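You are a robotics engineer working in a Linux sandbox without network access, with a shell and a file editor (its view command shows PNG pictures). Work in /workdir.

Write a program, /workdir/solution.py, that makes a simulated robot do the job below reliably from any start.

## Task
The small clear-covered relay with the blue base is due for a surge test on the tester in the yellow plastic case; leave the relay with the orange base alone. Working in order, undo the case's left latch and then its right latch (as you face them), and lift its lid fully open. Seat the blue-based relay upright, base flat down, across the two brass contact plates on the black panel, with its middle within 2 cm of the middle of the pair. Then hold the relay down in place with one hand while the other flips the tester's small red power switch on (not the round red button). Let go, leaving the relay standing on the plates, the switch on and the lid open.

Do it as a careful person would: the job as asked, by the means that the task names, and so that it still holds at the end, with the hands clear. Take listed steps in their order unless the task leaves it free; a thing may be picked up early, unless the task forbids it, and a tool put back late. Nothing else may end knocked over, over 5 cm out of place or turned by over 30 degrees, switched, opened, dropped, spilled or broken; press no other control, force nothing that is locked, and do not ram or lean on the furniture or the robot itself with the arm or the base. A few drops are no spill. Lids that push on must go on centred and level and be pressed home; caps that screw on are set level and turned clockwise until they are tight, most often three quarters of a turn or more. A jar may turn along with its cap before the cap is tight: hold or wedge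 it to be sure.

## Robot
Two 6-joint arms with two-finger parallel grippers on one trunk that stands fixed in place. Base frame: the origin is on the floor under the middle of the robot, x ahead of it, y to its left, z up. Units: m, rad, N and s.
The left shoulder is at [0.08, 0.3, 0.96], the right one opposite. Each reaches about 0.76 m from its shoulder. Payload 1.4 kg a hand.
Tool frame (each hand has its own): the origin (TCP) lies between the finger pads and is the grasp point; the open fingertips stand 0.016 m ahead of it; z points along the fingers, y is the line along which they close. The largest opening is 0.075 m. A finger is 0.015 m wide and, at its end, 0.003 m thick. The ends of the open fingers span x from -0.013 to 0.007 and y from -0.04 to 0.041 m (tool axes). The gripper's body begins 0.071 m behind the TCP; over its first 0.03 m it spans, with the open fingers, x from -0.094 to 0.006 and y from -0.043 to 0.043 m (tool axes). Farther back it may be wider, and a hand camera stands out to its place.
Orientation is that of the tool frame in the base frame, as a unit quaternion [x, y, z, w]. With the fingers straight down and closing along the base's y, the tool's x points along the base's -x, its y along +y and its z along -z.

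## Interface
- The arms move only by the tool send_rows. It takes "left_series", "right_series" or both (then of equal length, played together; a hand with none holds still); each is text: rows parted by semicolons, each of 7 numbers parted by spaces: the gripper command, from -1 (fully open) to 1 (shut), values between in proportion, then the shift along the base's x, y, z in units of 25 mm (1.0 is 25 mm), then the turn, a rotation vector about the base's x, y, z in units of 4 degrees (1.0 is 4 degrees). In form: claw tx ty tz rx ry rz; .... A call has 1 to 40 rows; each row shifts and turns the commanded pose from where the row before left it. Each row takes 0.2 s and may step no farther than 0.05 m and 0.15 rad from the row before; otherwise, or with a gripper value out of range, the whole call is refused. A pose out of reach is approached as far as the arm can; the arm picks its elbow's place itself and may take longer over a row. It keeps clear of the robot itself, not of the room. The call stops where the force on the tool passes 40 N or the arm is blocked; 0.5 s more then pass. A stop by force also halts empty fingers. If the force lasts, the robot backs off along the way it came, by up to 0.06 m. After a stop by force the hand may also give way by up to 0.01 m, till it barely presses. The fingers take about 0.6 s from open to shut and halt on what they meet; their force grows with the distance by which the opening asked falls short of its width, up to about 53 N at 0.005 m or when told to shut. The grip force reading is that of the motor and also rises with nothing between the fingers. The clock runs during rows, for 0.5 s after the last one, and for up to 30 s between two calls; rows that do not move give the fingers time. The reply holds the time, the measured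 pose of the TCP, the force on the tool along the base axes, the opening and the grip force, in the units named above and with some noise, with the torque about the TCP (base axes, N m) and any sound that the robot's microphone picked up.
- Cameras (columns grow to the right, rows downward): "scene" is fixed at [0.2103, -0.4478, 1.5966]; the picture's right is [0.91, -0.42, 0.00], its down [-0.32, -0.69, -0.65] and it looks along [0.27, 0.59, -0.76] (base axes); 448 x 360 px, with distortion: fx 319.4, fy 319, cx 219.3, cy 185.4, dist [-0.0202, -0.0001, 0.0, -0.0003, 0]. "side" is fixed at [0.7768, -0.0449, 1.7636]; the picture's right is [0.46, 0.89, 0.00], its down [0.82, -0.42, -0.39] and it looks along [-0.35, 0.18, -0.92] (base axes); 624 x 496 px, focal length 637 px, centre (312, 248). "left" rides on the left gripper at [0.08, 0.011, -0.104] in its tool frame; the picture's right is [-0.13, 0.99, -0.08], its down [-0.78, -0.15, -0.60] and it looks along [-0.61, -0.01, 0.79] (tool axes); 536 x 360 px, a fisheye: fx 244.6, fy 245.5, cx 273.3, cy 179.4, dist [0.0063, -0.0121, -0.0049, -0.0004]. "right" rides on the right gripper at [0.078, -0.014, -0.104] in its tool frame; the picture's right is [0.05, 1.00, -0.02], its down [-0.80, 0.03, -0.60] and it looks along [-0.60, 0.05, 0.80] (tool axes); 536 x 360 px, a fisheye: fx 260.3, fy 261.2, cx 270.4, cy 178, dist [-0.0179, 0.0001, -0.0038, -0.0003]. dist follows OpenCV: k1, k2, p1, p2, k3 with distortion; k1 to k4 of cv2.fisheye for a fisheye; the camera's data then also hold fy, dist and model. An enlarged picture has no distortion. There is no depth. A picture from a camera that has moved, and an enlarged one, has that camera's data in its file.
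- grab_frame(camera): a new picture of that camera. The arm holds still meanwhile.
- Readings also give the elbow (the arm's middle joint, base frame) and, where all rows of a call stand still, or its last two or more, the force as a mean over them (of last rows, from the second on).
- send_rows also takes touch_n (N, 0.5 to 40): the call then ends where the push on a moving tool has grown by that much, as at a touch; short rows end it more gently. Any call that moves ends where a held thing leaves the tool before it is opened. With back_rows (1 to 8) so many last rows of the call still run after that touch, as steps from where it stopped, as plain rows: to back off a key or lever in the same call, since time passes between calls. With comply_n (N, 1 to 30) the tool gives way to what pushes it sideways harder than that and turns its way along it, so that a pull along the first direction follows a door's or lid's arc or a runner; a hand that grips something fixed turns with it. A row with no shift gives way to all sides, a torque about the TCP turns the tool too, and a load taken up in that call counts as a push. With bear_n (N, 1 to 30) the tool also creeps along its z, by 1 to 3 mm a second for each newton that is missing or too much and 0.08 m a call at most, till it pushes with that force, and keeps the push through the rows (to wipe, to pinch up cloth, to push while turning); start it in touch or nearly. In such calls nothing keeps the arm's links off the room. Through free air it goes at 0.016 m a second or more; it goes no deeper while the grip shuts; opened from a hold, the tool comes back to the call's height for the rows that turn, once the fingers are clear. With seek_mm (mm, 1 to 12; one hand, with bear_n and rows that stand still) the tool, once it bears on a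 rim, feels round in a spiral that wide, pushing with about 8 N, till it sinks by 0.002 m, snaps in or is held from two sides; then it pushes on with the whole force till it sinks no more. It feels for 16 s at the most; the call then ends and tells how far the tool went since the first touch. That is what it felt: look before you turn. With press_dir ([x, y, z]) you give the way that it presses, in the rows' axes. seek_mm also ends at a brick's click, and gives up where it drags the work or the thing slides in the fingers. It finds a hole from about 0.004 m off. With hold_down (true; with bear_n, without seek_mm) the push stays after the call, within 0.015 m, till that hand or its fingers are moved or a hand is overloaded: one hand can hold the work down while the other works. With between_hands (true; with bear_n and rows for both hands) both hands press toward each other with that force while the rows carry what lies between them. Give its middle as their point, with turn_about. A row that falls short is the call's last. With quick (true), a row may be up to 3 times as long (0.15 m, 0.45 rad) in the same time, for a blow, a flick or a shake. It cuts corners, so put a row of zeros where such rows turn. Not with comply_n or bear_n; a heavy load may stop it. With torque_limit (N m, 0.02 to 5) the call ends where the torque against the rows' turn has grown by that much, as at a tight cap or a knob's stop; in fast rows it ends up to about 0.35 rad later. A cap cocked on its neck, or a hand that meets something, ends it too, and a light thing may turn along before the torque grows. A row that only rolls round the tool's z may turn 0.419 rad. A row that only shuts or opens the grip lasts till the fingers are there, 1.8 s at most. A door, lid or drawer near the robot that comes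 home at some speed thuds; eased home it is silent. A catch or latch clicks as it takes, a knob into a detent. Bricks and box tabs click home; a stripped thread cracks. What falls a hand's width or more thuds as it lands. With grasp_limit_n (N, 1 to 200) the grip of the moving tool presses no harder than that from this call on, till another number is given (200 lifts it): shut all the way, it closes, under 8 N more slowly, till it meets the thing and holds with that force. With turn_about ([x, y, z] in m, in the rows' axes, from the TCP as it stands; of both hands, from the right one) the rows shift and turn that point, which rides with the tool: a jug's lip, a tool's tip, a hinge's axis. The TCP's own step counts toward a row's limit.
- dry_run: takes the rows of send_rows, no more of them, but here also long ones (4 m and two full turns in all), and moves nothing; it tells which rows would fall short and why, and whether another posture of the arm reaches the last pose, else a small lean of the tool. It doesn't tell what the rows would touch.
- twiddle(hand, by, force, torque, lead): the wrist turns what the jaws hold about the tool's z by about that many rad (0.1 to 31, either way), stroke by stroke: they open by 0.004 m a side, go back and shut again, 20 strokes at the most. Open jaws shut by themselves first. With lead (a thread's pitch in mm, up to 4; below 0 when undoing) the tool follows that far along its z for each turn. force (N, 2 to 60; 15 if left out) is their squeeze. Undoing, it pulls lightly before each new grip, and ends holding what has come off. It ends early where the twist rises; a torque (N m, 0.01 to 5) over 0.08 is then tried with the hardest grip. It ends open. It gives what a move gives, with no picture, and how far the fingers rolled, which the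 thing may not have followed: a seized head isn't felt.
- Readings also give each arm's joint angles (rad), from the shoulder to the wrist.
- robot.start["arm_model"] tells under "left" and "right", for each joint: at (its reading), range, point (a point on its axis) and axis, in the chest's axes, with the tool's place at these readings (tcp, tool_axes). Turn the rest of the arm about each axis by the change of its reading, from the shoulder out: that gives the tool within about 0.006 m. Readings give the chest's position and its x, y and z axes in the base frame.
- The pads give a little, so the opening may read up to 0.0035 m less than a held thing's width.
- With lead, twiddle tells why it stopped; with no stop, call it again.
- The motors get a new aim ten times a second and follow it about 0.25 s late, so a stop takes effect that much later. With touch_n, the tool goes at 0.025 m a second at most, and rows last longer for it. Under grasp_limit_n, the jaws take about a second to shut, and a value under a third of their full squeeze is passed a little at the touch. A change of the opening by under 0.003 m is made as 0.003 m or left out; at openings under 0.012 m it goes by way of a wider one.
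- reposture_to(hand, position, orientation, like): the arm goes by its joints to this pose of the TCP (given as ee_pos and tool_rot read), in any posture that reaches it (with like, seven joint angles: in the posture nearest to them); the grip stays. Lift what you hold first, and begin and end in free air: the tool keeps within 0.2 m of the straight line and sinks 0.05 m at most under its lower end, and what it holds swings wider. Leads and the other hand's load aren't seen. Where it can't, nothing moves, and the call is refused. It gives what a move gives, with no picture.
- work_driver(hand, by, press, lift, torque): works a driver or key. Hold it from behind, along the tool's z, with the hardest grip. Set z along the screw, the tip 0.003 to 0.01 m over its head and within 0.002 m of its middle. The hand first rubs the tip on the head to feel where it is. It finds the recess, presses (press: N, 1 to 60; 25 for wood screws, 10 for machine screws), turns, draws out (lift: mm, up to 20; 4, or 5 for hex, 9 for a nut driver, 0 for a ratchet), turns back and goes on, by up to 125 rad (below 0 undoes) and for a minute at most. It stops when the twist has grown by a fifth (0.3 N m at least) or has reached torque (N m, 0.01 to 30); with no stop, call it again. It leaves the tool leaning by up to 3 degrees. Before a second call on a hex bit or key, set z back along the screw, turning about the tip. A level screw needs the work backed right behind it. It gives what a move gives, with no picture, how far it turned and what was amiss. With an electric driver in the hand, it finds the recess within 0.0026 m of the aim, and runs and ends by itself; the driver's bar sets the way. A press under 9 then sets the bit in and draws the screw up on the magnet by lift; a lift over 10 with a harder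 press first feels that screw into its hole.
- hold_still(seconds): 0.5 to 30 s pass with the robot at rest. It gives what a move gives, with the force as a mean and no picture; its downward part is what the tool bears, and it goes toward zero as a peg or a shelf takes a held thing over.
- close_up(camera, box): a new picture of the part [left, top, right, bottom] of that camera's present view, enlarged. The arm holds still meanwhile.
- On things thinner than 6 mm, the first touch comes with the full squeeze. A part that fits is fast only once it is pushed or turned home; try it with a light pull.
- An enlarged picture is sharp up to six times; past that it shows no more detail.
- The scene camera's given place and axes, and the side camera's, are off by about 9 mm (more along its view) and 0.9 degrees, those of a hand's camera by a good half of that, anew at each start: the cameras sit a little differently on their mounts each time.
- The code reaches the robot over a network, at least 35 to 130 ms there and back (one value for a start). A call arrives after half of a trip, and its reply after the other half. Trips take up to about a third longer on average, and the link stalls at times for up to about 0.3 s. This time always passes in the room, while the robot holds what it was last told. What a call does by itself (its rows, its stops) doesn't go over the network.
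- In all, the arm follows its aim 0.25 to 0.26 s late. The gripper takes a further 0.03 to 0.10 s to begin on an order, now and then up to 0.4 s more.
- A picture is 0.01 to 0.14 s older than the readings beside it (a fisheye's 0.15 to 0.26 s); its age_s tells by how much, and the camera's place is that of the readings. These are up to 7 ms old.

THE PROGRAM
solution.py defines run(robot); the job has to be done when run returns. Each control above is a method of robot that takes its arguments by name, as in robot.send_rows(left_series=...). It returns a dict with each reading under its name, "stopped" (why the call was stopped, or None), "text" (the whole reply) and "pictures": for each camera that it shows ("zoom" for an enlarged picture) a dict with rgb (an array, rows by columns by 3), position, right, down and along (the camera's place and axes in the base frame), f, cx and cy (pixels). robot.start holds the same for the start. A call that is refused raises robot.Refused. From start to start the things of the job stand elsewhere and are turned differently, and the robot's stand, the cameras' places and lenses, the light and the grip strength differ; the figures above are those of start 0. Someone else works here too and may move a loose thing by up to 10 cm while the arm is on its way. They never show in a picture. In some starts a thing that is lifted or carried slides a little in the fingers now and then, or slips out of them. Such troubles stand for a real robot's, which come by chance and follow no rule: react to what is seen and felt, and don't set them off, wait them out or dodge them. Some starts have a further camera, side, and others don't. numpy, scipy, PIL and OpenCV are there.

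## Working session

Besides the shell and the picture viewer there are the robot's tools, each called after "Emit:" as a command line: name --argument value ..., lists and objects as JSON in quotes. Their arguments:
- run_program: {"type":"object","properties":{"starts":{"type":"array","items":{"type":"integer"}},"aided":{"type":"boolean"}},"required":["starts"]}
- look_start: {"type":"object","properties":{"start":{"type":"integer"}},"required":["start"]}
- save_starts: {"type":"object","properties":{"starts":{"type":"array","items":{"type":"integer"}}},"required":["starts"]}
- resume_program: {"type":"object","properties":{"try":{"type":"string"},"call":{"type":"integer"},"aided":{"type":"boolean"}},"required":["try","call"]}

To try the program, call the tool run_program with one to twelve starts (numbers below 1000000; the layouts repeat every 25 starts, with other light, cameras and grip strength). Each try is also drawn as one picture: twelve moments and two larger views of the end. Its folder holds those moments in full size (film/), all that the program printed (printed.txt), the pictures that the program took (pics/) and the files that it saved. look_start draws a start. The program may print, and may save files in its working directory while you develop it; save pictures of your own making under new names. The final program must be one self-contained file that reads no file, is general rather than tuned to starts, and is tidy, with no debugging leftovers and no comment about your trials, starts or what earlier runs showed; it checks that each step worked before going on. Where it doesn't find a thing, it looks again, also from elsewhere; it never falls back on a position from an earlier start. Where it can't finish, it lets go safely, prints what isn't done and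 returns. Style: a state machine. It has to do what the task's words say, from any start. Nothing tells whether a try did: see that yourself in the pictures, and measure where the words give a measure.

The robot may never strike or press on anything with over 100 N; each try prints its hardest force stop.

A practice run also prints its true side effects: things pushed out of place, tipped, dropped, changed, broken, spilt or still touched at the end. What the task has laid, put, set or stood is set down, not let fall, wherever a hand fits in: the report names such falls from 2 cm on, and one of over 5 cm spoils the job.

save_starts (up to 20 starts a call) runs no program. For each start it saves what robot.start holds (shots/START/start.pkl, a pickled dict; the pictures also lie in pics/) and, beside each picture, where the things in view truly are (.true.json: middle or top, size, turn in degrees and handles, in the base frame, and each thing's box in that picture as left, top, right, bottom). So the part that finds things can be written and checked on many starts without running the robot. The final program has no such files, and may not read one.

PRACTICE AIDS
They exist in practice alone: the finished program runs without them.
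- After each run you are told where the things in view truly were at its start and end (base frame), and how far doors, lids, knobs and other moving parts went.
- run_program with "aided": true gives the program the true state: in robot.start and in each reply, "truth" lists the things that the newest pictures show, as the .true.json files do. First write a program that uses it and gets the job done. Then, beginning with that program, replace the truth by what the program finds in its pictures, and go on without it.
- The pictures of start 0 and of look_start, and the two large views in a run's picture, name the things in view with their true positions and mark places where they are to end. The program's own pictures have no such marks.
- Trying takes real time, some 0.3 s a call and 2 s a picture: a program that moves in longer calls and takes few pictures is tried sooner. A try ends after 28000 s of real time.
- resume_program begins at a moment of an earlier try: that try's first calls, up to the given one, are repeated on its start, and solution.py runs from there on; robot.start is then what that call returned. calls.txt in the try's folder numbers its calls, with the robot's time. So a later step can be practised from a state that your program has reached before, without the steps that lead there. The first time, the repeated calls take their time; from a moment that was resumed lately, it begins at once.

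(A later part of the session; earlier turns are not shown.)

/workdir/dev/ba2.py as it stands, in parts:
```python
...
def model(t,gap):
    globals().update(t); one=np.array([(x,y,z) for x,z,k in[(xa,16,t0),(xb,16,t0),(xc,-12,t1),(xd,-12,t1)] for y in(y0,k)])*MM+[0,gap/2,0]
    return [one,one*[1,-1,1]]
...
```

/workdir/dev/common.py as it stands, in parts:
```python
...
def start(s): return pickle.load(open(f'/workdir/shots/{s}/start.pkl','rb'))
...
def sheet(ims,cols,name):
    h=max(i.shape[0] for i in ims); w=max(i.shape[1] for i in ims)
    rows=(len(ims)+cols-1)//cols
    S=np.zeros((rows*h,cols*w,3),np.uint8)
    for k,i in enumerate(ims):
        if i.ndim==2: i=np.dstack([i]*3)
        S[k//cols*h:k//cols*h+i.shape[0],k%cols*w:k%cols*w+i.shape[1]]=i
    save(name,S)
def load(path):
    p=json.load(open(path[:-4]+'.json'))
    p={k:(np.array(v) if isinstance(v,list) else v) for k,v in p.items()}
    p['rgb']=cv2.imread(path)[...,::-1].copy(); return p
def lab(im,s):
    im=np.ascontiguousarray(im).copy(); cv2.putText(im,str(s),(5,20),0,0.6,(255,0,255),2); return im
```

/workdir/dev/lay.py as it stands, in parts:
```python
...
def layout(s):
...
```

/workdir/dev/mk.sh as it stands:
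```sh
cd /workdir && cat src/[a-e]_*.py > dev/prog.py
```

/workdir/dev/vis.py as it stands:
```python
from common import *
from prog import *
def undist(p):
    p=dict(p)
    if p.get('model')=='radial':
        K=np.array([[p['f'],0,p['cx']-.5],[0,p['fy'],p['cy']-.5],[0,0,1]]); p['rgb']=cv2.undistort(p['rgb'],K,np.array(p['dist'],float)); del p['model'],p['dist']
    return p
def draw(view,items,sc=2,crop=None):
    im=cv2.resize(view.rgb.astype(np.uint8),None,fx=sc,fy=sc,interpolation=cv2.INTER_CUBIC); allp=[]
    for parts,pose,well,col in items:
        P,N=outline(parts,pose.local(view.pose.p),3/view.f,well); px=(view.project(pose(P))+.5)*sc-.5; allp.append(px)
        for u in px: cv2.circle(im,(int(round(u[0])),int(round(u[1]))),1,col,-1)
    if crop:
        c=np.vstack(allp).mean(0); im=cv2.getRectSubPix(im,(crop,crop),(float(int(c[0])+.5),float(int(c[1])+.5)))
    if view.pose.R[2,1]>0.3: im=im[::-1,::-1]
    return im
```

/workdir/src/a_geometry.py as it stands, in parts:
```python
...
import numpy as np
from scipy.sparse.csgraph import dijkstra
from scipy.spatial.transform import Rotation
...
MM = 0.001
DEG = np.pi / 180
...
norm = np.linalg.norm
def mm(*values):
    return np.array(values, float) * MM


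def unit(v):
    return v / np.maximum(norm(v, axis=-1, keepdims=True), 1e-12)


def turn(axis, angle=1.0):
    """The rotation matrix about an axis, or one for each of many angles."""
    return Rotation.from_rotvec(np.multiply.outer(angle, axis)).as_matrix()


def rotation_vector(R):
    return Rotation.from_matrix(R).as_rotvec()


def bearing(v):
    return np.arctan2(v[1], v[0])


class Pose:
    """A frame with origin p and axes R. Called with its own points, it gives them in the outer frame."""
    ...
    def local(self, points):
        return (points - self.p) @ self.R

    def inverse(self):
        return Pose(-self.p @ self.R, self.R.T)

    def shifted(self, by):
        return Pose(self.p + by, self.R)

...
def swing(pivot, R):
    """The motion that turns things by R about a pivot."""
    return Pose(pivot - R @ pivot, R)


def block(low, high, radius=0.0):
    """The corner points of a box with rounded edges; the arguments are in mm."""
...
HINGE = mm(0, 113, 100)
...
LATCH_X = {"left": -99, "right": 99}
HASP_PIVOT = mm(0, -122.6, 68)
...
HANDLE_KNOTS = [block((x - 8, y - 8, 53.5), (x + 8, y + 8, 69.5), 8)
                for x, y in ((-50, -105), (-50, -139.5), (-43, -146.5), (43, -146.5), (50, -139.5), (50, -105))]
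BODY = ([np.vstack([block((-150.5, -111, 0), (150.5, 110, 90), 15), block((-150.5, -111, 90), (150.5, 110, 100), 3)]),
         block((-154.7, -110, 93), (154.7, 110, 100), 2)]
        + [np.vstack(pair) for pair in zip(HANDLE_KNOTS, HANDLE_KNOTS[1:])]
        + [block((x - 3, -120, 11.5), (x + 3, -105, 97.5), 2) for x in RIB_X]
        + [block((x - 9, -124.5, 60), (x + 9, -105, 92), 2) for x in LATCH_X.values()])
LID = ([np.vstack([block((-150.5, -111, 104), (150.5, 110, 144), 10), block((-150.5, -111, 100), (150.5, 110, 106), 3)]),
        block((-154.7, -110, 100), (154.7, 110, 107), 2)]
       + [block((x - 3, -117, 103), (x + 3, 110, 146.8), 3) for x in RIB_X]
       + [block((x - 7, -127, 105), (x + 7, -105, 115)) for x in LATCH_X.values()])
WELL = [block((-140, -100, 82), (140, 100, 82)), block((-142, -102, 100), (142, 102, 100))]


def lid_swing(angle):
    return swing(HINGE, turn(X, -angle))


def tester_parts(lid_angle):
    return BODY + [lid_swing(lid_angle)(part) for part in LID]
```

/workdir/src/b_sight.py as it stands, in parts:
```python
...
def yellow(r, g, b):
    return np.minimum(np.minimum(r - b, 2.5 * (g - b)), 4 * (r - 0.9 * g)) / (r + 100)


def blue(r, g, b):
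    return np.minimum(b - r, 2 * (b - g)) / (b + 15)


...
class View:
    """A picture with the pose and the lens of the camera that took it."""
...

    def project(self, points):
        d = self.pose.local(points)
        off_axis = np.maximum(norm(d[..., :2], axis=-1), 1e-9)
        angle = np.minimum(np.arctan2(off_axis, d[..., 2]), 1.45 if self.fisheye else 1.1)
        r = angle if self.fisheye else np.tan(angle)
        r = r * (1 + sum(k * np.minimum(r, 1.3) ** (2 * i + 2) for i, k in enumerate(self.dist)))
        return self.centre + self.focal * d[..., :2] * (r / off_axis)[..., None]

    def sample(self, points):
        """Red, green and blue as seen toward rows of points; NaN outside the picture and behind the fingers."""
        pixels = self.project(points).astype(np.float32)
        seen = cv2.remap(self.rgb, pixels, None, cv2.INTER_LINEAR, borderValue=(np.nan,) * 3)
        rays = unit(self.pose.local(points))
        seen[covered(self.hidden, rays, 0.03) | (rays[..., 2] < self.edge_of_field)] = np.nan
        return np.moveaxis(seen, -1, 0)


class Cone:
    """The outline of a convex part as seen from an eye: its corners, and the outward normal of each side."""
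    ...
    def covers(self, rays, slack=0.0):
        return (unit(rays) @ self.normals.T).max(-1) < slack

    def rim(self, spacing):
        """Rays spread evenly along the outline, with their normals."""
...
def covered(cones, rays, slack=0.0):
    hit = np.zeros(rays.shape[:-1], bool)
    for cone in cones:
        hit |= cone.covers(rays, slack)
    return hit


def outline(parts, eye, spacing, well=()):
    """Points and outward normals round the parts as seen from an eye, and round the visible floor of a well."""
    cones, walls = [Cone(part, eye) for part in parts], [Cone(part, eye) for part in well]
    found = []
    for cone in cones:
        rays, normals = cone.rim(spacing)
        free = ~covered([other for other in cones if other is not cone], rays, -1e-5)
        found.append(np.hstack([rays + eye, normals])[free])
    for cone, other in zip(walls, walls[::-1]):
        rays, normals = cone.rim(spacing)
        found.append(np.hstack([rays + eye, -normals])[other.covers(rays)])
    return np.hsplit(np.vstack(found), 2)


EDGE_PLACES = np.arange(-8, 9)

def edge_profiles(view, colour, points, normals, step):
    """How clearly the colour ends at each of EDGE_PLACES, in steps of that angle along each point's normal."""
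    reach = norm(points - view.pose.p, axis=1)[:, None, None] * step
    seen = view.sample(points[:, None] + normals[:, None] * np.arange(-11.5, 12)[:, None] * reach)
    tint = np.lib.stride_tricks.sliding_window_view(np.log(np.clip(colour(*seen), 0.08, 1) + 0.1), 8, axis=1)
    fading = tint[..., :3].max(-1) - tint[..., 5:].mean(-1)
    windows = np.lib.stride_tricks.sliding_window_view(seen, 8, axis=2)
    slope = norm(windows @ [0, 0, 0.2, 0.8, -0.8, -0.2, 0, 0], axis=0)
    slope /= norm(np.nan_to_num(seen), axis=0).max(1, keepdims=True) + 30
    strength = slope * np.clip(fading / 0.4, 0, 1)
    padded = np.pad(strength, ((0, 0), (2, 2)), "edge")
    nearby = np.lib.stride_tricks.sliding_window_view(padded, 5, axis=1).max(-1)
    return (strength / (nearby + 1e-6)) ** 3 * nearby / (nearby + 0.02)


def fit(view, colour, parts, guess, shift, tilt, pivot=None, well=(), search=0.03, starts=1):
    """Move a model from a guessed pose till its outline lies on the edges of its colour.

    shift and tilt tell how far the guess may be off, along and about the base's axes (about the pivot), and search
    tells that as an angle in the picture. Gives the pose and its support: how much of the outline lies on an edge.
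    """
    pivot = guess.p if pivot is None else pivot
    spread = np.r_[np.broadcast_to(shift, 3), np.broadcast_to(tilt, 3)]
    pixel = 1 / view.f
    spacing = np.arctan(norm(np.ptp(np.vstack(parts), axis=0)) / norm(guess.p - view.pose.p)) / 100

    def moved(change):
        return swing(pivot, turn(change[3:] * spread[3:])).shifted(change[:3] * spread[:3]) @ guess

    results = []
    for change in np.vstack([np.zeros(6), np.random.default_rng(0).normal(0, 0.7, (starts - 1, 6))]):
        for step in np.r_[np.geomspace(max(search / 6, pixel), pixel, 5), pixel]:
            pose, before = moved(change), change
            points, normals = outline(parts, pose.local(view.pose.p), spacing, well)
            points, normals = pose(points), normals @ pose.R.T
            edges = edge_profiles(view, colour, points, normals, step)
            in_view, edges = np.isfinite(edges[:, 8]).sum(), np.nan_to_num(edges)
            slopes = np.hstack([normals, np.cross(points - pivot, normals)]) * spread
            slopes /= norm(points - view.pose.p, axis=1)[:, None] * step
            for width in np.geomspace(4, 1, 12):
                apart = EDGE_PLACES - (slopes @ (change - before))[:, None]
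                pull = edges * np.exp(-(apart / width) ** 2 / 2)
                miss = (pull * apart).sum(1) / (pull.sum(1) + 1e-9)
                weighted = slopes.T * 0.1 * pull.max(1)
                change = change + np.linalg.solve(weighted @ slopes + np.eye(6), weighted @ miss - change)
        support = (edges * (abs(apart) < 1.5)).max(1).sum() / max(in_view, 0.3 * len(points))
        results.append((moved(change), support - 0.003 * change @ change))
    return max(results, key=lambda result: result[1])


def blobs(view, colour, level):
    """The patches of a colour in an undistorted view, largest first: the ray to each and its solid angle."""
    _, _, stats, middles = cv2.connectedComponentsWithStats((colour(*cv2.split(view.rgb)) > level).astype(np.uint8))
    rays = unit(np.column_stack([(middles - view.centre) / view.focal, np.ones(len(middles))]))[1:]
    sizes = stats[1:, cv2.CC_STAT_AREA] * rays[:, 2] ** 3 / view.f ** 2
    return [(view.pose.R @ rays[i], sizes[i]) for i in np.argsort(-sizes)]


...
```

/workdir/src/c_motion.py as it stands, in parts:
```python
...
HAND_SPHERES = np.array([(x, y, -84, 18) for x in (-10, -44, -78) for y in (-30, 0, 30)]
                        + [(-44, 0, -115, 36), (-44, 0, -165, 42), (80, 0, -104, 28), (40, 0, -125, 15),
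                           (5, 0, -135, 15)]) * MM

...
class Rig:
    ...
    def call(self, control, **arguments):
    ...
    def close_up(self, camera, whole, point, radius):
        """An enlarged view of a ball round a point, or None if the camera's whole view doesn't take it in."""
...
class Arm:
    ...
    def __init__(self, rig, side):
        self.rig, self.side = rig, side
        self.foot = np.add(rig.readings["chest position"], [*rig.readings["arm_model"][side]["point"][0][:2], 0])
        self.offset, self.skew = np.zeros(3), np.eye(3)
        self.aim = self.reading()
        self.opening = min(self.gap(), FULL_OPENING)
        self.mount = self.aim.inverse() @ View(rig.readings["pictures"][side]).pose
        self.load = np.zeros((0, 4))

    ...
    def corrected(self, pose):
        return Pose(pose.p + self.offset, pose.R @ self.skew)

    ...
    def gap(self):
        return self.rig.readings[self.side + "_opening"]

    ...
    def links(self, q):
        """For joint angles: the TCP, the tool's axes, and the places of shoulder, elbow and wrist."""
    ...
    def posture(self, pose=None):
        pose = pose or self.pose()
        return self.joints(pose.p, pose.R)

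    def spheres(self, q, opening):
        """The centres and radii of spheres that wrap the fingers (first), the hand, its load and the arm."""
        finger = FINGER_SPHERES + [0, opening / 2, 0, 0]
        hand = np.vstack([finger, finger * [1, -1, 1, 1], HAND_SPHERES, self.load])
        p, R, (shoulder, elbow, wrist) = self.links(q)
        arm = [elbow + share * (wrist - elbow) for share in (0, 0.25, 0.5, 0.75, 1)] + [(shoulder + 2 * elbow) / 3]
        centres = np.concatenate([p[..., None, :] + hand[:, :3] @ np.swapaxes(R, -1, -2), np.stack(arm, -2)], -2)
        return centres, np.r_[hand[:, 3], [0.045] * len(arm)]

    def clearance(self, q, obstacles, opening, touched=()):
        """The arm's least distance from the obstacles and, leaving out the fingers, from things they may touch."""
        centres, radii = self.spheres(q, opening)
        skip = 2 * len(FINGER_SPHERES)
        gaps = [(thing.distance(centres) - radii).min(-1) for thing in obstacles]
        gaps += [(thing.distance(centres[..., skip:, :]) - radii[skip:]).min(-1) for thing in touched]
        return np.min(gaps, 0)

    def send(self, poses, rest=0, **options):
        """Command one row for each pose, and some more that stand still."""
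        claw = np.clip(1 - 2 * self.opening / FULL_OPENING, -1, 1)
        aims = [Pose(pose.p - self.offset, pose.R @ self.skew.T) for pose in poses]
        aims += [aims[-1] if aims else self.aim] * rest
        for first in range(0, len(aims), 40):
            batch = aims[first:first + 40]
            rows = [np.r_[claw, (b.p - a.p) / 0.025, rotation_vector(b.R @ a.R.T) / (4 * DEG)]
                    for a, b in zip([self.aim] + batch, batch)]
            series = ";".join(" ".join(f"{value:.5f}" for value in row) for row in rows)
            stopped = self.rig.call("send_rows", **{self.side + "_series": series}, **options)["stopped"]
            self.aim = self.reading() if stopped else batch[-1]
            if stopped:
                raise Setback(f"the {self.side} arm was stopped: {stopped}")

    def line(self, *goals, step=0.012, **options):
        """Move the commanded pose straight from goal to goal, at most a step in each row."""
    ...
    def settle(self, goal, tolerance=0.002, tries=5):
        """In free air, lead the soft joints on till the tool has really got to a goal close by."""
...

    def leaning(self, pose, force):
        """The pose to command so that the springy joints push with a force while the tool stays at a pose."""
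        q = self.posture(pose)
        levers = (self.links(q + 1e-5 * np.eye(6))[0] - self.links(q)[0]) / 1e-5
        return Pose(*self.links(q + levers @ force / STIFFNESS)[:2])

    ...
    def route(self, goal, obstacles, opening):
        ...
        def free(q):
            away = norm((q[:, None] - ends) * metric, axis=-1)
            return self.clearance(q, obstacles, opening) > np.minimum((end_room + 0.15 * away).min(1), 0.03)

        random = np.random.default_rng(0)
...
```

```bash
cd /workdir/src && python3 - <<'EOF'
s=open('a_geometry.py').read()
a=s.index('WELL =')
s=s[:a]+'''WELL = [block((-140, -100, 82), (140, 100, 82)), block((-142, -102, 100), (142, 102, 100))]
PANEL_HEIGHT = 0.082
PLATES = mm(75, 0, 84)
SWITCH_PIVOT = mm(-100, -35, 84)
SWITCH_THROW = 18 * DEG
LEVER = block((-6.5, -2.5, 2), (6.5, 2.5, 22), 2)

RELAY_HALF = mm(18, 18, 29)
RELAY_BASE = block((-18, -18, -25), (18, 18, -17), 1)
RELAY_COVER = block((-16.5, -16.5, -18), (16.5, 16.5, 29), 2)


def lid_swing(angle):
    return swing(HINGE, turn(X, -angle))


def on_hasp(name, angle, radius):
    """The point so far out along a latch's hasp when that has swung open by an angle."""
    return HASP_PIVOT + LATCH_X[name] * MM * X + turn(X, angle) @ Z * radius


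def lever(on):
    return Pose(SWITCH_PIVOT, turn(X, -SWITCH_THROW if on else SWITCH_THROW))(LEVER)


def fingers(gap):
    """The ends of the two fingers, then their roots, in the tool frame."""
    sections = [[(x, y, z) for x in edges for y in (0.1, thickness)]
                for z, edges, thickness in ((16, (5.4, -5), 1.8), (-12, (9, -25), 6.6), (-71, (9, -94), 30))]
    halves = [np.array(a + b) * MM + gap / 2 * Y for a, b in zip(sections, sections[1:])]
    return [half * [1, side, 1] for half in halves for side in (1, -1)]
'''
open('a_geometry.py','w').write(s)

s=open('b_sight.py').read()
s=s.replace('''def blue(r''','''def not_yellow(r, g, b):
    return 0.4 - yellow(r, g, b)


def blue(r''')
a=s.index('    def project('); b=s.index('    def sample(')
s=s[:a]+'''    def spread(self, angle):
        """How far from the picture's centre, in focal lengths, the lens puts a ray at an angle to its axis."""
        r = np.minimum(angle, 1.45) if self.fisheye else np.tan(np.minimum(angle, 1.3))
        return r * (1 + sum(k * np.minimum(r, 1.3) ** (2 * i + 2) for i, k in enumerate(self.dist)))

    def project(self, points):
        d = self.pose.local(points)
        angle = np.arctan2(norm(d[..., :2], axis=-1), d[..., 2])
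        return self.centre + self.focal * unit(d[..., :2]) * self.spread(angle)[..., None]

    def rays(self, pixels):
        flat, table = (pixels - self.centre) / self.focal, np.linspace(0, 1.3, 500)
        angle = np.interp(norm(flat, axis=-1), self.spread(table), table)[..., None]
        return np.concatenate([unit(flat) * np.sin(angle), np.cos(angle)], -1) @ self.pose.R.T

    def hide(self, parts):
        """From now on, disregard the picture where these convex parts are."""
        self.hidden = self.hidden + [Cone(self.pose.local(part), np.zeros(3)) for part in parts]
        return self

'''+s[b:]
s=s.replace("NaN outside the picture and behind the fingers.","NaN outside the picture and where it is hidden.").replace("covered(self.hidden, rays, 0.03)","covered(self.hidden, rays, 4 / self.f)")
s=s.replace('''    tint = np.lib.stride_tricks.sliding_window_view(np.log(np.clip(colour(*seen), 0.08, 1) + 0.1), 8, axis=1)
    fading = tint[..., :3].max(-1) - tint[..., 5:].mean(-1)
    windows = np.lib.stride_tricks.sliding_window_view(seen, 8, axis=2)
    slope = norm(windows @ [0, 0, 0.2, 0.8, -0.8, -0.2, 0, 0], axis=0)
    slope /= norm(np.nan_to_num(seen), axis=0).max(1, keepdims=True) + 30
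    strength = slope * np.clip(fading / 0.4, 0, 1)
    padded = np.pad(strength, ((0, 0), (2, 2)), "edge")
    nearby = np.lib.stride_tricks.sliding_window_view(padded, 5, axis=1).max(-1)
''','''    strength = norm(sliding_window_view(seen, 8, axis=2) @ [0, 0, 0.2, 0.8, -0.8, -0.2, 0, 0], axis=0)
    strength /= norm(np.nan_to_num(seen), axis=0).max(1, keepdims=True) + 30
    if colour:
        tint = sliding_window_view(np.log(np.clip(colour(*seen), 0.08, 1) + 0.1), 8, axis=1)
        strength *= np.clip((tint[..., :3].max(-1) - tint[..., 5:].mean(-1)) / 0.4, 0, 1)
    else:
        strength = np.maximum(strength - 0.025, 0)
    nearby = sliding_window_view(np.pad(strength, ((0, 0), (2, 2)), "edge"), 5, axis=1).max(-1)
''').replace('"""How clearly the colour ends at each of EDGE_PLACES, in steps of that angle along each point\'s normal."""','"""How clearly a colour (None: any) ends at EDGE_PLACES, in steps of that angle along each point\'s normal."""')
s=s.replace('def fit(view, colour, parts, guess, shift, tilt, pivot=None, well=(), search=0.03, starts=1):\n    """Move a model from a guessed pose till its outline lies on the edges of its colour.','def fit(view, model, guess, shift, tilt, pivot=None, search=0.03, starts=1):\n    """Move a model (a list of shapes) from a guessed pose till its outlines lie on the edges of their colours.')
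s=s.replace('np.ptp(np.vstack(parts), axis=0)','np.ptp(np.vstack(model[0].parts), axis=0)')
s=s.replace('''            points, normals = outline(parts, pose.local(view.pose.p), spacing, well)
            points, normals = pose(points), normals @ pose.R.T
            edges = edge_profiles(view, colour, points, normals, step)
''','''            traces = [shape.trace(view, pose, spacing, step) for shape in model]
            points, normals, edges = (np.vstack(column) for column in zip(*traces))
''')
a=s.index('def outline('); b=s.index('EDGE_PLACES = ')
s=s[:a]+s[b:]
s=s.replace('def fit(view','''class Shape:
    """Convex parts of one colour. A well (its floor and its mouth) is a hollow in them with a floor of another."""

    def __init__(self, colour, parts, well=()):
        self.colour, self.parts, self.well = colour, parts, well

    def outline(self, eye, spacing):
        """Points round the shape as seen from an eye, and the normals that lead off the shape there."""
        cones, well = [Cone(part, eye) for part in self.parts], [Cone(part, eye) for part in self.well]
        found = []
        for cone in cones:
            rays, normals = cone.rim(spacing)
            free = ~covered([other for other in cones if other is not cone], rays, -1e-5)
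            found.append(np.hstack([rays + eye, normals])[free])
        for cone, other in zip(well, well[::-1]):
            rays, normals = cone.rim(spacing)
            found.append(np.hstack([rays + eye, -normals])[other.covers(rays)])
        return np.hsplit(np.vstack(found), 2)

    def trace(self, view, pose, spacing, step):
        """The outline of the shape at a pose, and the edges that a view has near it."""
        points, normals = self.outline(pose.local(view.pose.p), spacing)
        points, normals = pose(points), normals @ pose.R.T
        return points, normals, edge_profiles(view, self.colour, points, normals, step)


def tester_model(lid_angle):
    return [Shape(yellow, BODY + [lid_swing(lid_angle)(part) for part in LID], WELL if lid_angle > 80 * DEG else ())]


def relay_model(colour):
    return [Shape(None, [RELAY_BASE, RELAY_COVER]), Shape(colour, [RELAY_BASE])]


def fit(view''')
a=s.index('def blobs(')
s=s[:a]+'''def blobs(view, mask):
    """The patches of a mask, largest first: the ray to each and its solid angle."""
    _, _, stats, middles = cv2.connectedComponentsWithStats(mask.astype(np.uint8))
    rays, beside, below = (view.rays(middles[1:] + pixel) for pixel in ((0, 0), (1, 0), (0, 1)))
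    sizes = stats[1:, cv2.CC_STAT_AREA] * norm(np.cross(beside - rays, below - rays), axis=1)
    return [(rays[i], sizes[i]) for i in np.argsort(-sizes)[:40] if not covered(view.hidden, rays[i] @ view.pose.R)]


def best_of(findings):
    return max(findings, key=lambda finding: finding[1], default=(None, 0.0))


def find_tester(view):
    """The shut tester's pose, without any guess, and its support."""
    findings = []
    for ray, size in blobs(view, yellow(*cv2.split(view.rgb)) > 0.27)[:2]:
        shown_area = 0.066 * abs(ray[2]) + 0.042 * norm(ray[:2])
        for hidden_share in (0, 0.3):
            middle = view.pose.p + ray * np.sqrt(shown_area * (1 - hidden_share) / size)
            if norm(middle[:2]) < 1.2:
                findings += [fit(view, tester_model(0), Pose(middle - 0.072 * Z, turn(Z, yaw)), 0.1, 0.3 * Z, search=0.08)
                             for yaw in bearing(middle) + np.arange(-170, -9, 20) * DEG]
    return best_of(findings)


def resting_axes():
    """Guesses at the ways a relay can rest: upright (the first three), on its top, and on a side."""
    square, around = np.arange(3) * 30 * DEG, np.arange(12) * 30 * DEG
    return np.vstack([turn(Z, square), turn(Z, square) @ turn(X, np.pi), turn(Z, around) @ turn(X, np.pi / 2)])


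def find_relay(view, colour, tester, floor, inside, ways):
    """A relay with a base of that colour that rests at a height in the tester's frame, in a place that is inside."""
    tint = colour(*cv2.split(cv2.GaussianBlur(view.rgb, (0, 0), 1)))
    findings = []
    for ray, size in blobs(view, (tint > 0.2) & (tint > cv2.blur(np.maximum(tint, 0), (61, 61)) + 0.1)):
        for R in ways:
            middle_height = tester.p[2] + floor + abs(R[2]) @ RELAY_HALF
            base = R @ RELAY_BASE.mean(0)
            distance = (middle_height + base[2] - view.pose.p[2]) / min(ray[2], -0.05)
            guess = Pose(view.pose.p + ray * distance - base, R)
            if 3e-5 < size * distance ** 2 < 2.5e-3 and inside(tester.local(guess.p)) and len(findings) < 4 * len(ways):
                findings.append(fit(view, relay_model(colour), guess, mm(15, 15, 4), 0.4 * Z, search=0.015 / distance))
    return best_of(findings)


def hasp_angle(view, tester, name):
    """How far a hasp stands open, from its yellow legs and tab against the table; 0 if it doesn't show there."""
    frame = np.array([(x, 0, r) for x in (-11, 11) for r in (34, 40, 46)] + [(x, -5, 51) for x in (-8, -4, 0, 4, 8)])
    around = np.array([(x, 0, r) for x in (-20, 0, 20) for r in (32, 38)])
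    angles, scores = np.arange(0, 170, 4) * DEG, []
    body = [Cone(tester(part), view.pose.p) for part in BODY + LID]
    for angle in angles:
        points = (tester @ Pose(on_hasp(name, 0, 0), turn(X, angle)))(np.vstack([frame, around]) * MM)
        points = points + np.arange(-3, 4)[:, None, None] * MM * tester.R[:, 0]
        tint = np.ma.masked_invalid(yellow(*view.sample(points)))
        tint[covered(body, points - view.pose.p, 0.01)] = np.ma.masked
        contrast = np.clip((tint[:, :len(frame)] - np.ma.median(tint[:, len(frame):])) / 0.15, 0, 1)
        scores.append(np.ma.filled(contrast, 0).mean(1).max())
    return angles[np.argmax(scores)] if max(scores) > 0.45 else 0.0
'''
s=s.replace("    return max(results, key=lambda result: result[1])","    return best_of(results)")
open('b_sight.py','w').write(s)

s=open('a_geometry.py').read()
s=s.replace("from scipy.sparse","from numpy.lib.stride_tricks import sliding_window_view\nfrom scipy.sparse")
open('a_geometry.py','w').write(s)

s=open('c_motion.py').read()
s=s.replace('''            stopped = self.rig.call("send_rows", **{self.side + "_series": series}, **options)["stopped"]
''','''            reply = self.rig.call("send_rows", **{self.side + "_series": series}, **options)
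            stopped = reply["stopped"] or next((reply[key] for key in reply if "out of reach" in key), None)
''')
s=s.replace('''        """The arm's least distance from the obstacles and, leaving out the fingers, from things they may touch."""''','''        """The arm's distance from each obstacle and, leaving out the fingers, from each thing they may touch."""''').replace("        return np.min(gaps, 0)","        return np.stack(gaps, -1)")
s=s.replace('''            away = norm((q[:, None] - ends) * metric, axis=-1)
            return self.clearance(q, obstacles, opening) > np.minimum((end_room + 0.15 * away).min(1), 0.03)
''','''            away = norm((q[:, None] - ends) * metric, axis=-1)[..., None]
            return (self.clearance(q, obstacles, opening) > np.minimum((end_room + 0.12 * away).min(1), 0.03)).all(1)
''')
s=s.replace('''    def send(self''','''    def parts(self):
        """The fingers, the hand's body, the forearm and the upper arm, as convex parts that can hide things."""
        pose, (_, _, (shoulder, elbow, wrist)) = self.pose(), self.links(self.posture())
        hand = fingers(self.gap()) + [block((-94, -48, -101), (9, 48, -71)), block((-84, -38, -210), (-4, 38, -101))]
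        knob = block((-40, -40, -40), (40, 40, 40))
        return [pose(part) for part in hand] + [np.vstack([knob + elbow, knob + end]) for end in (wrist, shoulder)]

    def view(self, point=None, radius=None):
        """A picture from the hand's camera; with a point and a radius, an enlarged one of that ball."""
        self.whole.pose = self.pose() @ self.mount
        view = point is not None and self.rig.close_up(self.side, self.whole, point, radius) or self.rig.view(self.side)
        view.pose = self.whole.pose
        return view

    def correct(self, motion):
        """Take note that the hand is really where that motion would put it."""
        pose, reading = motion @ self.pose(), self.reading()
        self.offset, self.skew = pose.p - reading.p, reading.R.T @ pose.R

    def send(self''')
s=s.replace('''        self.mount = self.aim.inverse() @ View(rig.readings["pictures"][side]).pose
''','''        self.whole = View(rig.readings["pictures"][side])
        self.mount = self.aim.inverse() @ self.whole.pose
''')
s=s.replace('''    def leaning(self''','''    def nudge(self, by, **options):
        self.line(self.corrected(self.aim).shifted(by), **options)

    def reach(self, goal, **options):
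        """Go straight to a goal through free air."""
        self.line(goal)
        self.settle(goal, **options)

    def feel(self, goal, direction, doubt):
        """Creep along a direction, keeping to the line through a goal. True if something near the goal stops it."""
        trail = []
        for _ in range(30):
            miss = goal.p - self.pose().p
            trail.append(miss @ direction)
            if trail[-1] < -doubt:
                return False
            if len(trail) > 4 and trail[-3] - trail[-1] < 0.0012:
                return trail[-1] < doubt
            aside = miss - trail[-1] * direction
            self.nudge(direction * np.clip((trail[-1] - 0.004) / 2, 0.003, 0.012) + 0.5 * aside * (norm(aside) > MM))
        return False

    def leaning(self''')
s=s.replace("(80, 0, -104, 28), (40, 0, -125, 15),\n                           (5, 0, -135, 15)]) * MM","(40, 0, -125, 15), (5, 0, -135, 15)]) * MM\nCAMERA_RADIUS = 0.021")
s=s.replace("HAND_SPHERES, self.load])","HAND_SPHERES, [*self.mount.p, CAMERA_RADIUS], self.load])")
open('c_motion.py','w').write(s)
EOF
cd /workdir && sh dev/mk.sh && cd dev && python3 - <<'EOF'
s=open('vis.py').read()
a=s.index('def draw')
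s=s[:a]+'''def draw(view,model,pose,sc=2,crop=None):
    im=view.rgb*min(2.5,255/np.percentile(view.rgb,97)) if crop else view.rgb
    im=cv2.resize(im.clip(0,255).astype(np.uint8),None,fx=sc,fy=sc,interpolation=cv2.INTER_CUBIC); allp=[]
    for sh,col in zip(model,[(0,255,255),(255,0,255),(0,255,0)]):
        P,N=sh.outline(pose.local(view.pose.p),5/sc/view.f); px=(view.project(pose(P))+.5)*sc-.5; allp.append(px)
        for u in px: cv2.circle(im,(int(round(u[0])),int(round(u[1]))),1,col,-1)
    if crop:
        c=np.vstack(allp).mean(0); im=cv2.getRectSubPix(im,(crop,crop),(float(int(c[0])+.5),float(int(c[1])+.5)))
    if view.pose.R[2,1]>0.3: im=im[::-1,::-1]
    return im
'''
open('vis.py','w').write(s)
EOF
cat > t7.py <<'EOF'
from vis import *
from lay import layout
import time
ims=[];t=time.time()
def test(v,C,T,name):
    v.hide([C(p) for p in (BODY[0],LID[0],np.vstack(HANDLE_KNOTS))]); line=name
    for col,k,ways in((blue,'24 volt relay',resting_axes()),(orange,'110 volt relay',resting_axes()[:3])):
        if k not in T: continue
        R=Pose(T[k]['centre'],turn(Z,T[k]['yaw']*DEG)); vis=np.isfinite(v.sample(R(block((-18,-18,-29),(18,18,29)))[None])).mean()
        F,q=find_relay(v,col,C,0,lambda p:abs(p[0])<0.45 and -0.5<p[1]<0.1,ways)
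        if F is not None:
            e=norm(F.p-R.p)*1000; line+=' %s v%.1f q%.2f e%d%s'%(k[:2],vis,q,e,' y%d'%((rotation_vector(F.R@R.R.T)[2]/DEG+45)%90-45) if F.R[2,2]>.9 else ' LY')
            if (e>14 or F.R[2,2]<.9) and q>0.35: ims.append(lab(draw(v,relay_model(col),F,sc=min(8,1500*norm(F.p-v.pose.p)/v.f),crop=230),name+' %.2f'%q))
        elif vis>0.9: line+=' %s none'%k[:2]
    if line!=name: print(line,end=' | ')
for d in sorted(glob.glob('../runs/01[78]_*')):
    L=pickle.load(open(f'{d}/log.pkl','rb')); C=Pose(*L['case'])
    for e in L['log']:
        if e['tag']=='tips' or e['tag'].endswith(' s'): continue
        v=View(e['pic']); rd=Pose(*e['read']); v.hide([rd(f) for f in fingers(e['gap'])])
        P,q=fit(v,tester_model(0),C,0.02,0.05,pivot=rd.p,search=0.1,starts=3); v.pose=C@P.inverse()@v.pose
        if q>0.75: test(v,C,L['T'],d[-2:]+e['side'][0]+e['tag'][:2])
print()
for s in range(25):
    T,O,C=layout(s); C=Pose(O,C)
    for cam in('scene','side'):
        v=View(start(s)['pictures'][cam]); P,q=fit(v,tester_model(0),C,0.03,0.02*Z,search=0.05); v.pose=C@P.inverse()@v.pose; test(v,C,T,f'{s}{cam[:2]}')
print(time.time()-t); sheet(ims,8,'v/s.png')
EOF
python3 t7.py
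```

```text
t0lsu 24 v0.5 q0.69 e6 y-2 11 v1.0 q0.53 e103 y-23 | t0lla 11 v0.0 q0.27 e615 y1 | t0lla 11 v0.0 q0.26 e389 y38 | t0lla 24 v1.0 q0.70 e5 y0 11 v0.2 q0.48 e127 y-28 | t0lli 11 v1.0 q0.64 e1 y-5 | t0rsu 11 v0.0 q0.57 e676 y37 | t0rla 24 v1.0 q0.77 e9 y-2 11 v1.0 q0.42 e29 y-34 | t0rli 11 v0.0 q0.30 e281 y-28 | t0rla 24 v0.5 q0.89 e1 y0 11 v0.0 q0.26 e261 y-32 | t0rla 24 v1.0 q0.74 e5 y0 11 v0.6 q0.78 e8 y2 | t0rli 24 v0.2 q0.81 e516 LY 11 v0.8 q0.70 e6 y5 | t3lsu 24 v1.0 q0.78 e8 y-2 11 v1.0 q0.78 e44 y-3 | t3lli 24 v0.2 q0.47 e431 LY 11 v0.0 q0.49 e571 y-10 | t3rla 24 v0.0 q0.15 e29 LY | t3rla 24 v1.0 q0.66 e6 y1 11 v0.6 q0.69 e5 y1 | t3rli 24 v0.0 q0.45 e524 LY 11 v0.0 q0.44 e663 y22 | t3rla 24 v1.0 q0.65 e8 y0 | t3rla 24 none 11 v1.0 q0.80 e6 y1 | t3rli 11 v0.4 q0.50 e683 y-18 | 18lsu 24 v1.0 q0.57 e16 y14 11 v1.0 q0.73 e10 y3 | 18lla 24 v1.0 q0.51 e18 LY 11 v0.1 q0.44 e219 y12 | 18lli 11 v0.0 q0.44 e716 y35 | 18rsu 11 v0.0 q0.43 e344 y7 | 18rla 24 v0.1 q0.13 e17 LY 11 v0.0 q0.54 e328 y-40 | 18rla 24 v1.0 q0.64 e1 y-3 11 v1.0 q0.65 e18 y1 | 18rli 11 v0.0 q0.35 e328 y9 | 18rla 24 v1.0 q0.73 e4 y0 11 v0.9 q0.49 e7 y2 | 18rla 24 v1.0 q0.73 e2 y-1 11 v1.0 q0.78 e8 y0 | 20lsu 24 v1.0 q0.73 e8 y0 11 v1.0 q0.81 e16 y5 | 20lli 24 v0.0 q0.52 e592 LY | 20rsu 11 v0.0 q0.00 e19 y-5 | 20rla 24 v1.0 q0.78 e8 y0 11 v0.6 q0.70 e8 y10 | 20rli 11 v0.0 q0.47 e679 y27 | 20rla 24 v1.0 q0.64 e3 y0 | 20rla 24 v1.0 q0.72 e2 y0 11 v0.8 q0.78 e6 y1 | 20rli 11 v0.5 q0.80 e8 y-19 | t6lsu 24 v0.1 q0.29 e29 y30 11 v1.0 q0.78 e6 y2 | t6lla 24 v1.0 q0.68 e5 y-2 11 v0.6 q0.77 e10 y4 | t6lli 11 v0.0 q0.63 e628 y-32 | t6lla 24 v0.5 q0.70 e13 LY 11 v1.0 q0.78 e9 y0 | t6lli 11 v0.2 q0.40 e52 y-42 | t9lsu 24 v1.0 q0.69 e7 y1 11 v1.0 q0.78 e7 y3 | t9lla 24 v0.9 q0.69 e6 y-1 | t9lli 24 v0.5 q0.80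 e12 y-16 11 v0.0 q0.48 e665 y34 | t9rsu 11 v0.1 q0.64 e564 y36 | t9rla 24 v0.6 q0.67 e2 y0 11 v0.0 q0.44 e272 y-37 | t9rla 24 v1.0 q0.71 e7 y0 11 v0.6 q0.79 e7 y3 | t9rli 24 v0.2 q0.55 e464 LY 11 v0.0 q0.61 e568 y-24 | t9rla 24 v1.0 q0.63 e2 y0 11 v1.0 q0.75 e7 y-1 | t9rla 24 none 11 v1.0 q0.82 e5 y1 | t9rli 11 v0.2 q0.59 e227 y-34 | 
0sc 24 none 11 none | 0si 24 v1.0 q0.72 e1 y0 11 v1.0 q0.85 e2 y0 | 1sc 24 none 11 v1.0 q0.67 e2 y-1 | 1si 24 v1.0 q0.71 e2 y0 11 v1.0 q0.82 e2 y0 | 2sc 24 v1.0 q0.80 e1 y2 11 none | 2si 24 v1.0 q0.74 e2 y0 11 v1.0 q0.83 e271 y0 | 3sc 24 none 11 none | 3si 24 v1.0 q0.46 e38 LY 11 v1.0 q0.79 e1 y0 | 4sc 24 v1.0 q0.77 e3 y-1 11 none | 4si 24 v1.0 q0.70 e12 LY 11 v1.0 q0.81 e349 y-17 | 5sc 24 v1.0 q0.76 e1 y-1 11 v1.0 q0.39 e3 y1 | 5si 24 v1.0 q0.75 e0 y-2 11 v1.0 q0.79 e0 y2 | 6sc 24 v1.0 q0.72 e3 y0 | 6si 24 v1.0 q0.61 e2 y0 | 7sc 24 v1.0 q0.75 e1 y0 11 v1.0 q0.76 e2 y0 | 7si 24 v1.0 q0.79 e1 y0 11 v1.0 q0.80 e3 y0 | 8sc 24 v1.0 q0.59 e8 y-22 11 v0.1 q0.44 e178 y-30 | 8si 24 none 11 v1.0 q0.82 e2 y0 | 9sc 24 v1.0 q0.77 e7 y0 11 v1.0 q0.34 e380 y-25 | 9si 24 none 11 v1.0 q0.76 e223 y-18 | 10sc 24 v1.0 q0.74 e0 y1 11 v1.0 q0.30 e38 y-19 | 10si 24 v1.0 q0.75 e1 y-1 11 v1.0 q0.76 e2 y0 | 11sc 24 v1.0 q0.62 e12 LY 11 none | 11si 24 v1.0 q0.64 e1 y0 11 v1.0 q0.87 e3 y1 | 12sc 24 v1.0 q0.77 e2 y0 11 none | 12si 24 v1.0 q0.78 e1 y0 11 v1.0 q0.77 e1 y0 | 13sc 24 v1.0 q0.68 e2 y1 11 v1.0 q0.76 e6 y-8 | 13si 24 v1.0 q0.62 e13 LY 11 v1.0 q0.75 e1 y1 | 14sc 24 v1.0 q0.71 e1 y0 11 v1.0 q0.50 e12 y-6 | 14si 24 none 11 v1.0 q0.86 e1 y0 | 15sc 24 v1.0 q0.77 e0 y3 11 v1.0 q0.56 e4 y3 | 15si 24 none 11 v1.0 q0.61 e194 y-6 | 16sc 24 v1.0 q0.76 e2 y-1 11 none | 16si 24 v1.0 q0.77 e1 y1 11 none | 17sc 24 v1.0 q0.61 e3 y-3 11 v1.0 q0.70 e22 y-24 | 17si 24 v1.0 q0.76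 e2 y1 11 v1.0 q0.73 e1 y2 | 18sc 24 v1.0 q0.74 e11 LY 11 v0.6 q0.59 e11 y-38 | 18si 24 v1.0 q0.72 e0 y-1 11 v1.0 q0.66 e8 y2 | 19sc 24 v1.0 q0.69 e1 y0 11 none | 19si 24 v1.0 q0.71 e1 y0 11 v1.0 q0.70 e1 y0 | 20sc 24 v1.0 q0.73 e0 y3 11 v1.0 q0.78 e1 y0 | 20si 24 v1.0 q0.77 e1 y-2 11 v1.0 q0.39 e2 y-6 | 21sc 24 v1.0 q0.57 e1 y0 11 v1.0 q0.73 e144 y-36 | 21si 24 v1.0 q0.76 e1 y-1 11 v1.0 q0.72 e8 y2 | 22sc 24 v1.0 q0.71 e1 y-4 11 v0.5 q0.26 e145 y-31 | 22si 24 v1.0 q0.74 e3 y0 11 v1.0 q0.77 e2 y0 | 23sc 24 v1.0 q0.69 e0 y0 11 v1.0 q0.61 e132 y9 | 23si 24 v1.0 q0.72 e1 y-1 11 v1.0 q0.79 e0 y0 | 24sc 24 v1.0 q0.66 e2 y0 11 v1.0 q0.23 e478 y33 | 24si 24 v1.0 q0.74 e2 y0 11 v1.0 q0.78 e2 y0 | 158.6904375553131
```

```bash
cd /workdir/src && python3 - <<'EOF'
s=open('b_sight.py').read()
a=s.index('    reach = norm(points - view.pose.p'); b=s.index('    if colour:')
s=s[:a]+'''    rays = points - view.pose.p
    across = points[:, None] + (normals * norm(rays, axis=1)[:, None])[:, None] * np.arange(-11.5, 12)[:, None] * step
    one, two = (view.sample(across + side * step * np.cross(rays, normals)[:, None]) for side in (-0.7, 0.7))
    seen = (one + two) / 2
    strength = norm(sliding_window_view(seen, 8, axis=2) @ [0, 0, 0.2, 0.8, -0.8, -0.2, 0, 0], axis=0)
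    slant = norm(sliding_window_view(one - two, 8, axis=2) @ [0, 0, 0, 0.5, 0.5, 0, 0, 0], axis=0)
    strength = np.maximum(strength - (1 if colour else 2.5) * slant, 0)
    strength /= norm(np.nan_to_num(seen), axis=0).max(1, keepdims=True) + 30
'''+s[b:]
s=s.replace("strength - 0.025, 0)","strength - 0.015, 0)")
a=s.index('def find_relay('); b=s.index('def hasp_angle')
s=s[:a]+'''def relay_likeness(view, colour, pose):
    """From 0 to 1: whether a relay at a pose would have the colour on its base, and not on the far end of its cover."""
    eye = pose.local(view.pose.p)
    face = np.array([mm(18, y, -21) for y in range(-14, 15, 7)])
    sides = [face @ R.T for R in turn(Z, np.arange(4) * np.pi / 2) if eye @ R[:, 0] > 0.3 * norm(eye[:2])]
    top = np.array([mm(x, y, 29) for x in (-10, 0, 10) for y in (-10, 0, 10)])
    base_tint, top_tint = (np.nan_to_num(colour(*view.sample(pose(points)[None]))) for points in (np.vstack(sides), top))
    return np.clip((base_tint - max(np.median(top_tint), 0)) / 0.2, 0, 1).mean()


def find_relay(view, colour, tester, floor, inside, ways):
    """A relay with a base of that colour that rests at a height in the tester's frame, in a place that is inside."""
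    tint = colour(*cv2.split(view.rgb))
    findings = []
    for ray, size in blobs(view, (tint > 0.17) & (tint > cv2.blur(np.maximum(tint, 0), (61, 61)) + 0.1)):
        for R in ways:
            middle_height = tester.p[2] + floor + abs(R[2]) @ RELAY_HALF
            base = R @ RELAY_BASE.mean(0) - 0.01 * abs(R[2, 2]) * unit(ray * [1, 1, 0])
            distance = (middle_height + base[2] - view.pose.p[2]) / min(ray[2], -0.01)
            guess = Pose(view.pose.p + ray * distance - base, R)
            if ray[2] < -0.15 and 2e-5 < size * distance ** 2 < 2.5e-3 and inside(tester.local(guess.p)):
                pose, support = fit(view, relay_model(colour), guess, mm(15, 15, 4), 0.4 * Z, search=0.015 / distance)
                in_view = np.isfinite(view.sample(pose(np.vstack([RELAY_BASE, RELAY_COVER]))[None])).mean()
                findings.append((pose, support * np.sqrt(in_view * relay_likeness(view, colour, pose))))
        if len(findings) > 50:
            break
    return best_of(findings)


'''+s[b:]
open('b_sight.py','w').write(s)
EOF
cd /workdir && sh dev/mk.sh && cd dev && python3 - <<'EOF'
s=open('t7.py').read()
a=s.index("        if F is not None:"); b=s.index("for d in sorted")
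s=s[:a]+'''        if F is not None:
            e=norm(F.p-R.p)*1000; good=e<20 and F.R[2,2]>.9 and abs((rotation_vector(F.R@R.R.T)[2]/DEG+45)%90-45)<12
            S.setdefault((k[:2],v.fisheye,good),[]).append(int(q*100))
            if not good and q>0.33 or good and q<0.3 and vis>0.9: ims.append(lab(draw(v,relay_model(col),F,sc=min(8,1500*norm(F.p-v.pose.p)/v.f),crop=230),name+' %s %.2f'%(k[:2],q)))
S={}
'''+s[b:]+"\nfor k in sorted(S): print(k,sorted(S[k]))\n"
open('t7.py','w').write(s)
EOF
python3 t7.py
```

```text
304.9531795978546
('11', False, np.False_) [0, 0, 0, 4, 6, 12, 15, 18, 28, 29, 32]
('11', False, np.True_) [8, 10, 12, 20, 25, 34, 52, 55, 58, 60, 62, 63, 65, 65, 67, 67, 69, 69, 69, 70, 71, 72, 72, 72, 73, 73, 73, 73, 73, 76, 78, 79]
('11', True, np.False_) [0, 1, 1, 5, 6, 6, 7, 8, 8, 11, 11, 12, 12, 12, 13, 14, 17, 19, 19, 20, 21, 23, 26, 27, 28, 29, 33, 35, 41]
('11', True, np.True_) [35, 39, 42, 44, 49, 55, 55, 57, 59, 61, 62, 64, 68, 70, 70, 70, 71, 74]
('24', False, np.False_) [41]
('24', False, np.True_) [19, 24, 29, 35, 38, 42, 43, 44, 48, 49, 50, 52, 53, 53, 53, 54, 55, 56, 57, 57, 59, 59, 60, 60, 60, 61, 61, 62, 64, 65, 65, 65, 66, 66, 66, 66, 67, 67, 68, 68, 69, 69, 69, 69, 70, 70]
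('24', True, np.False_) [0, 0, 0, 0, 8, 16, 28, 29, 31, 53]
('24', True, np.True_) [2, 30, 38, 42, 44, 47, 50, 55, 55, 55, 55, 56, 56, 58, 58, 60, 60, 60, 61, 63, 64, 65, 65, 68]
```

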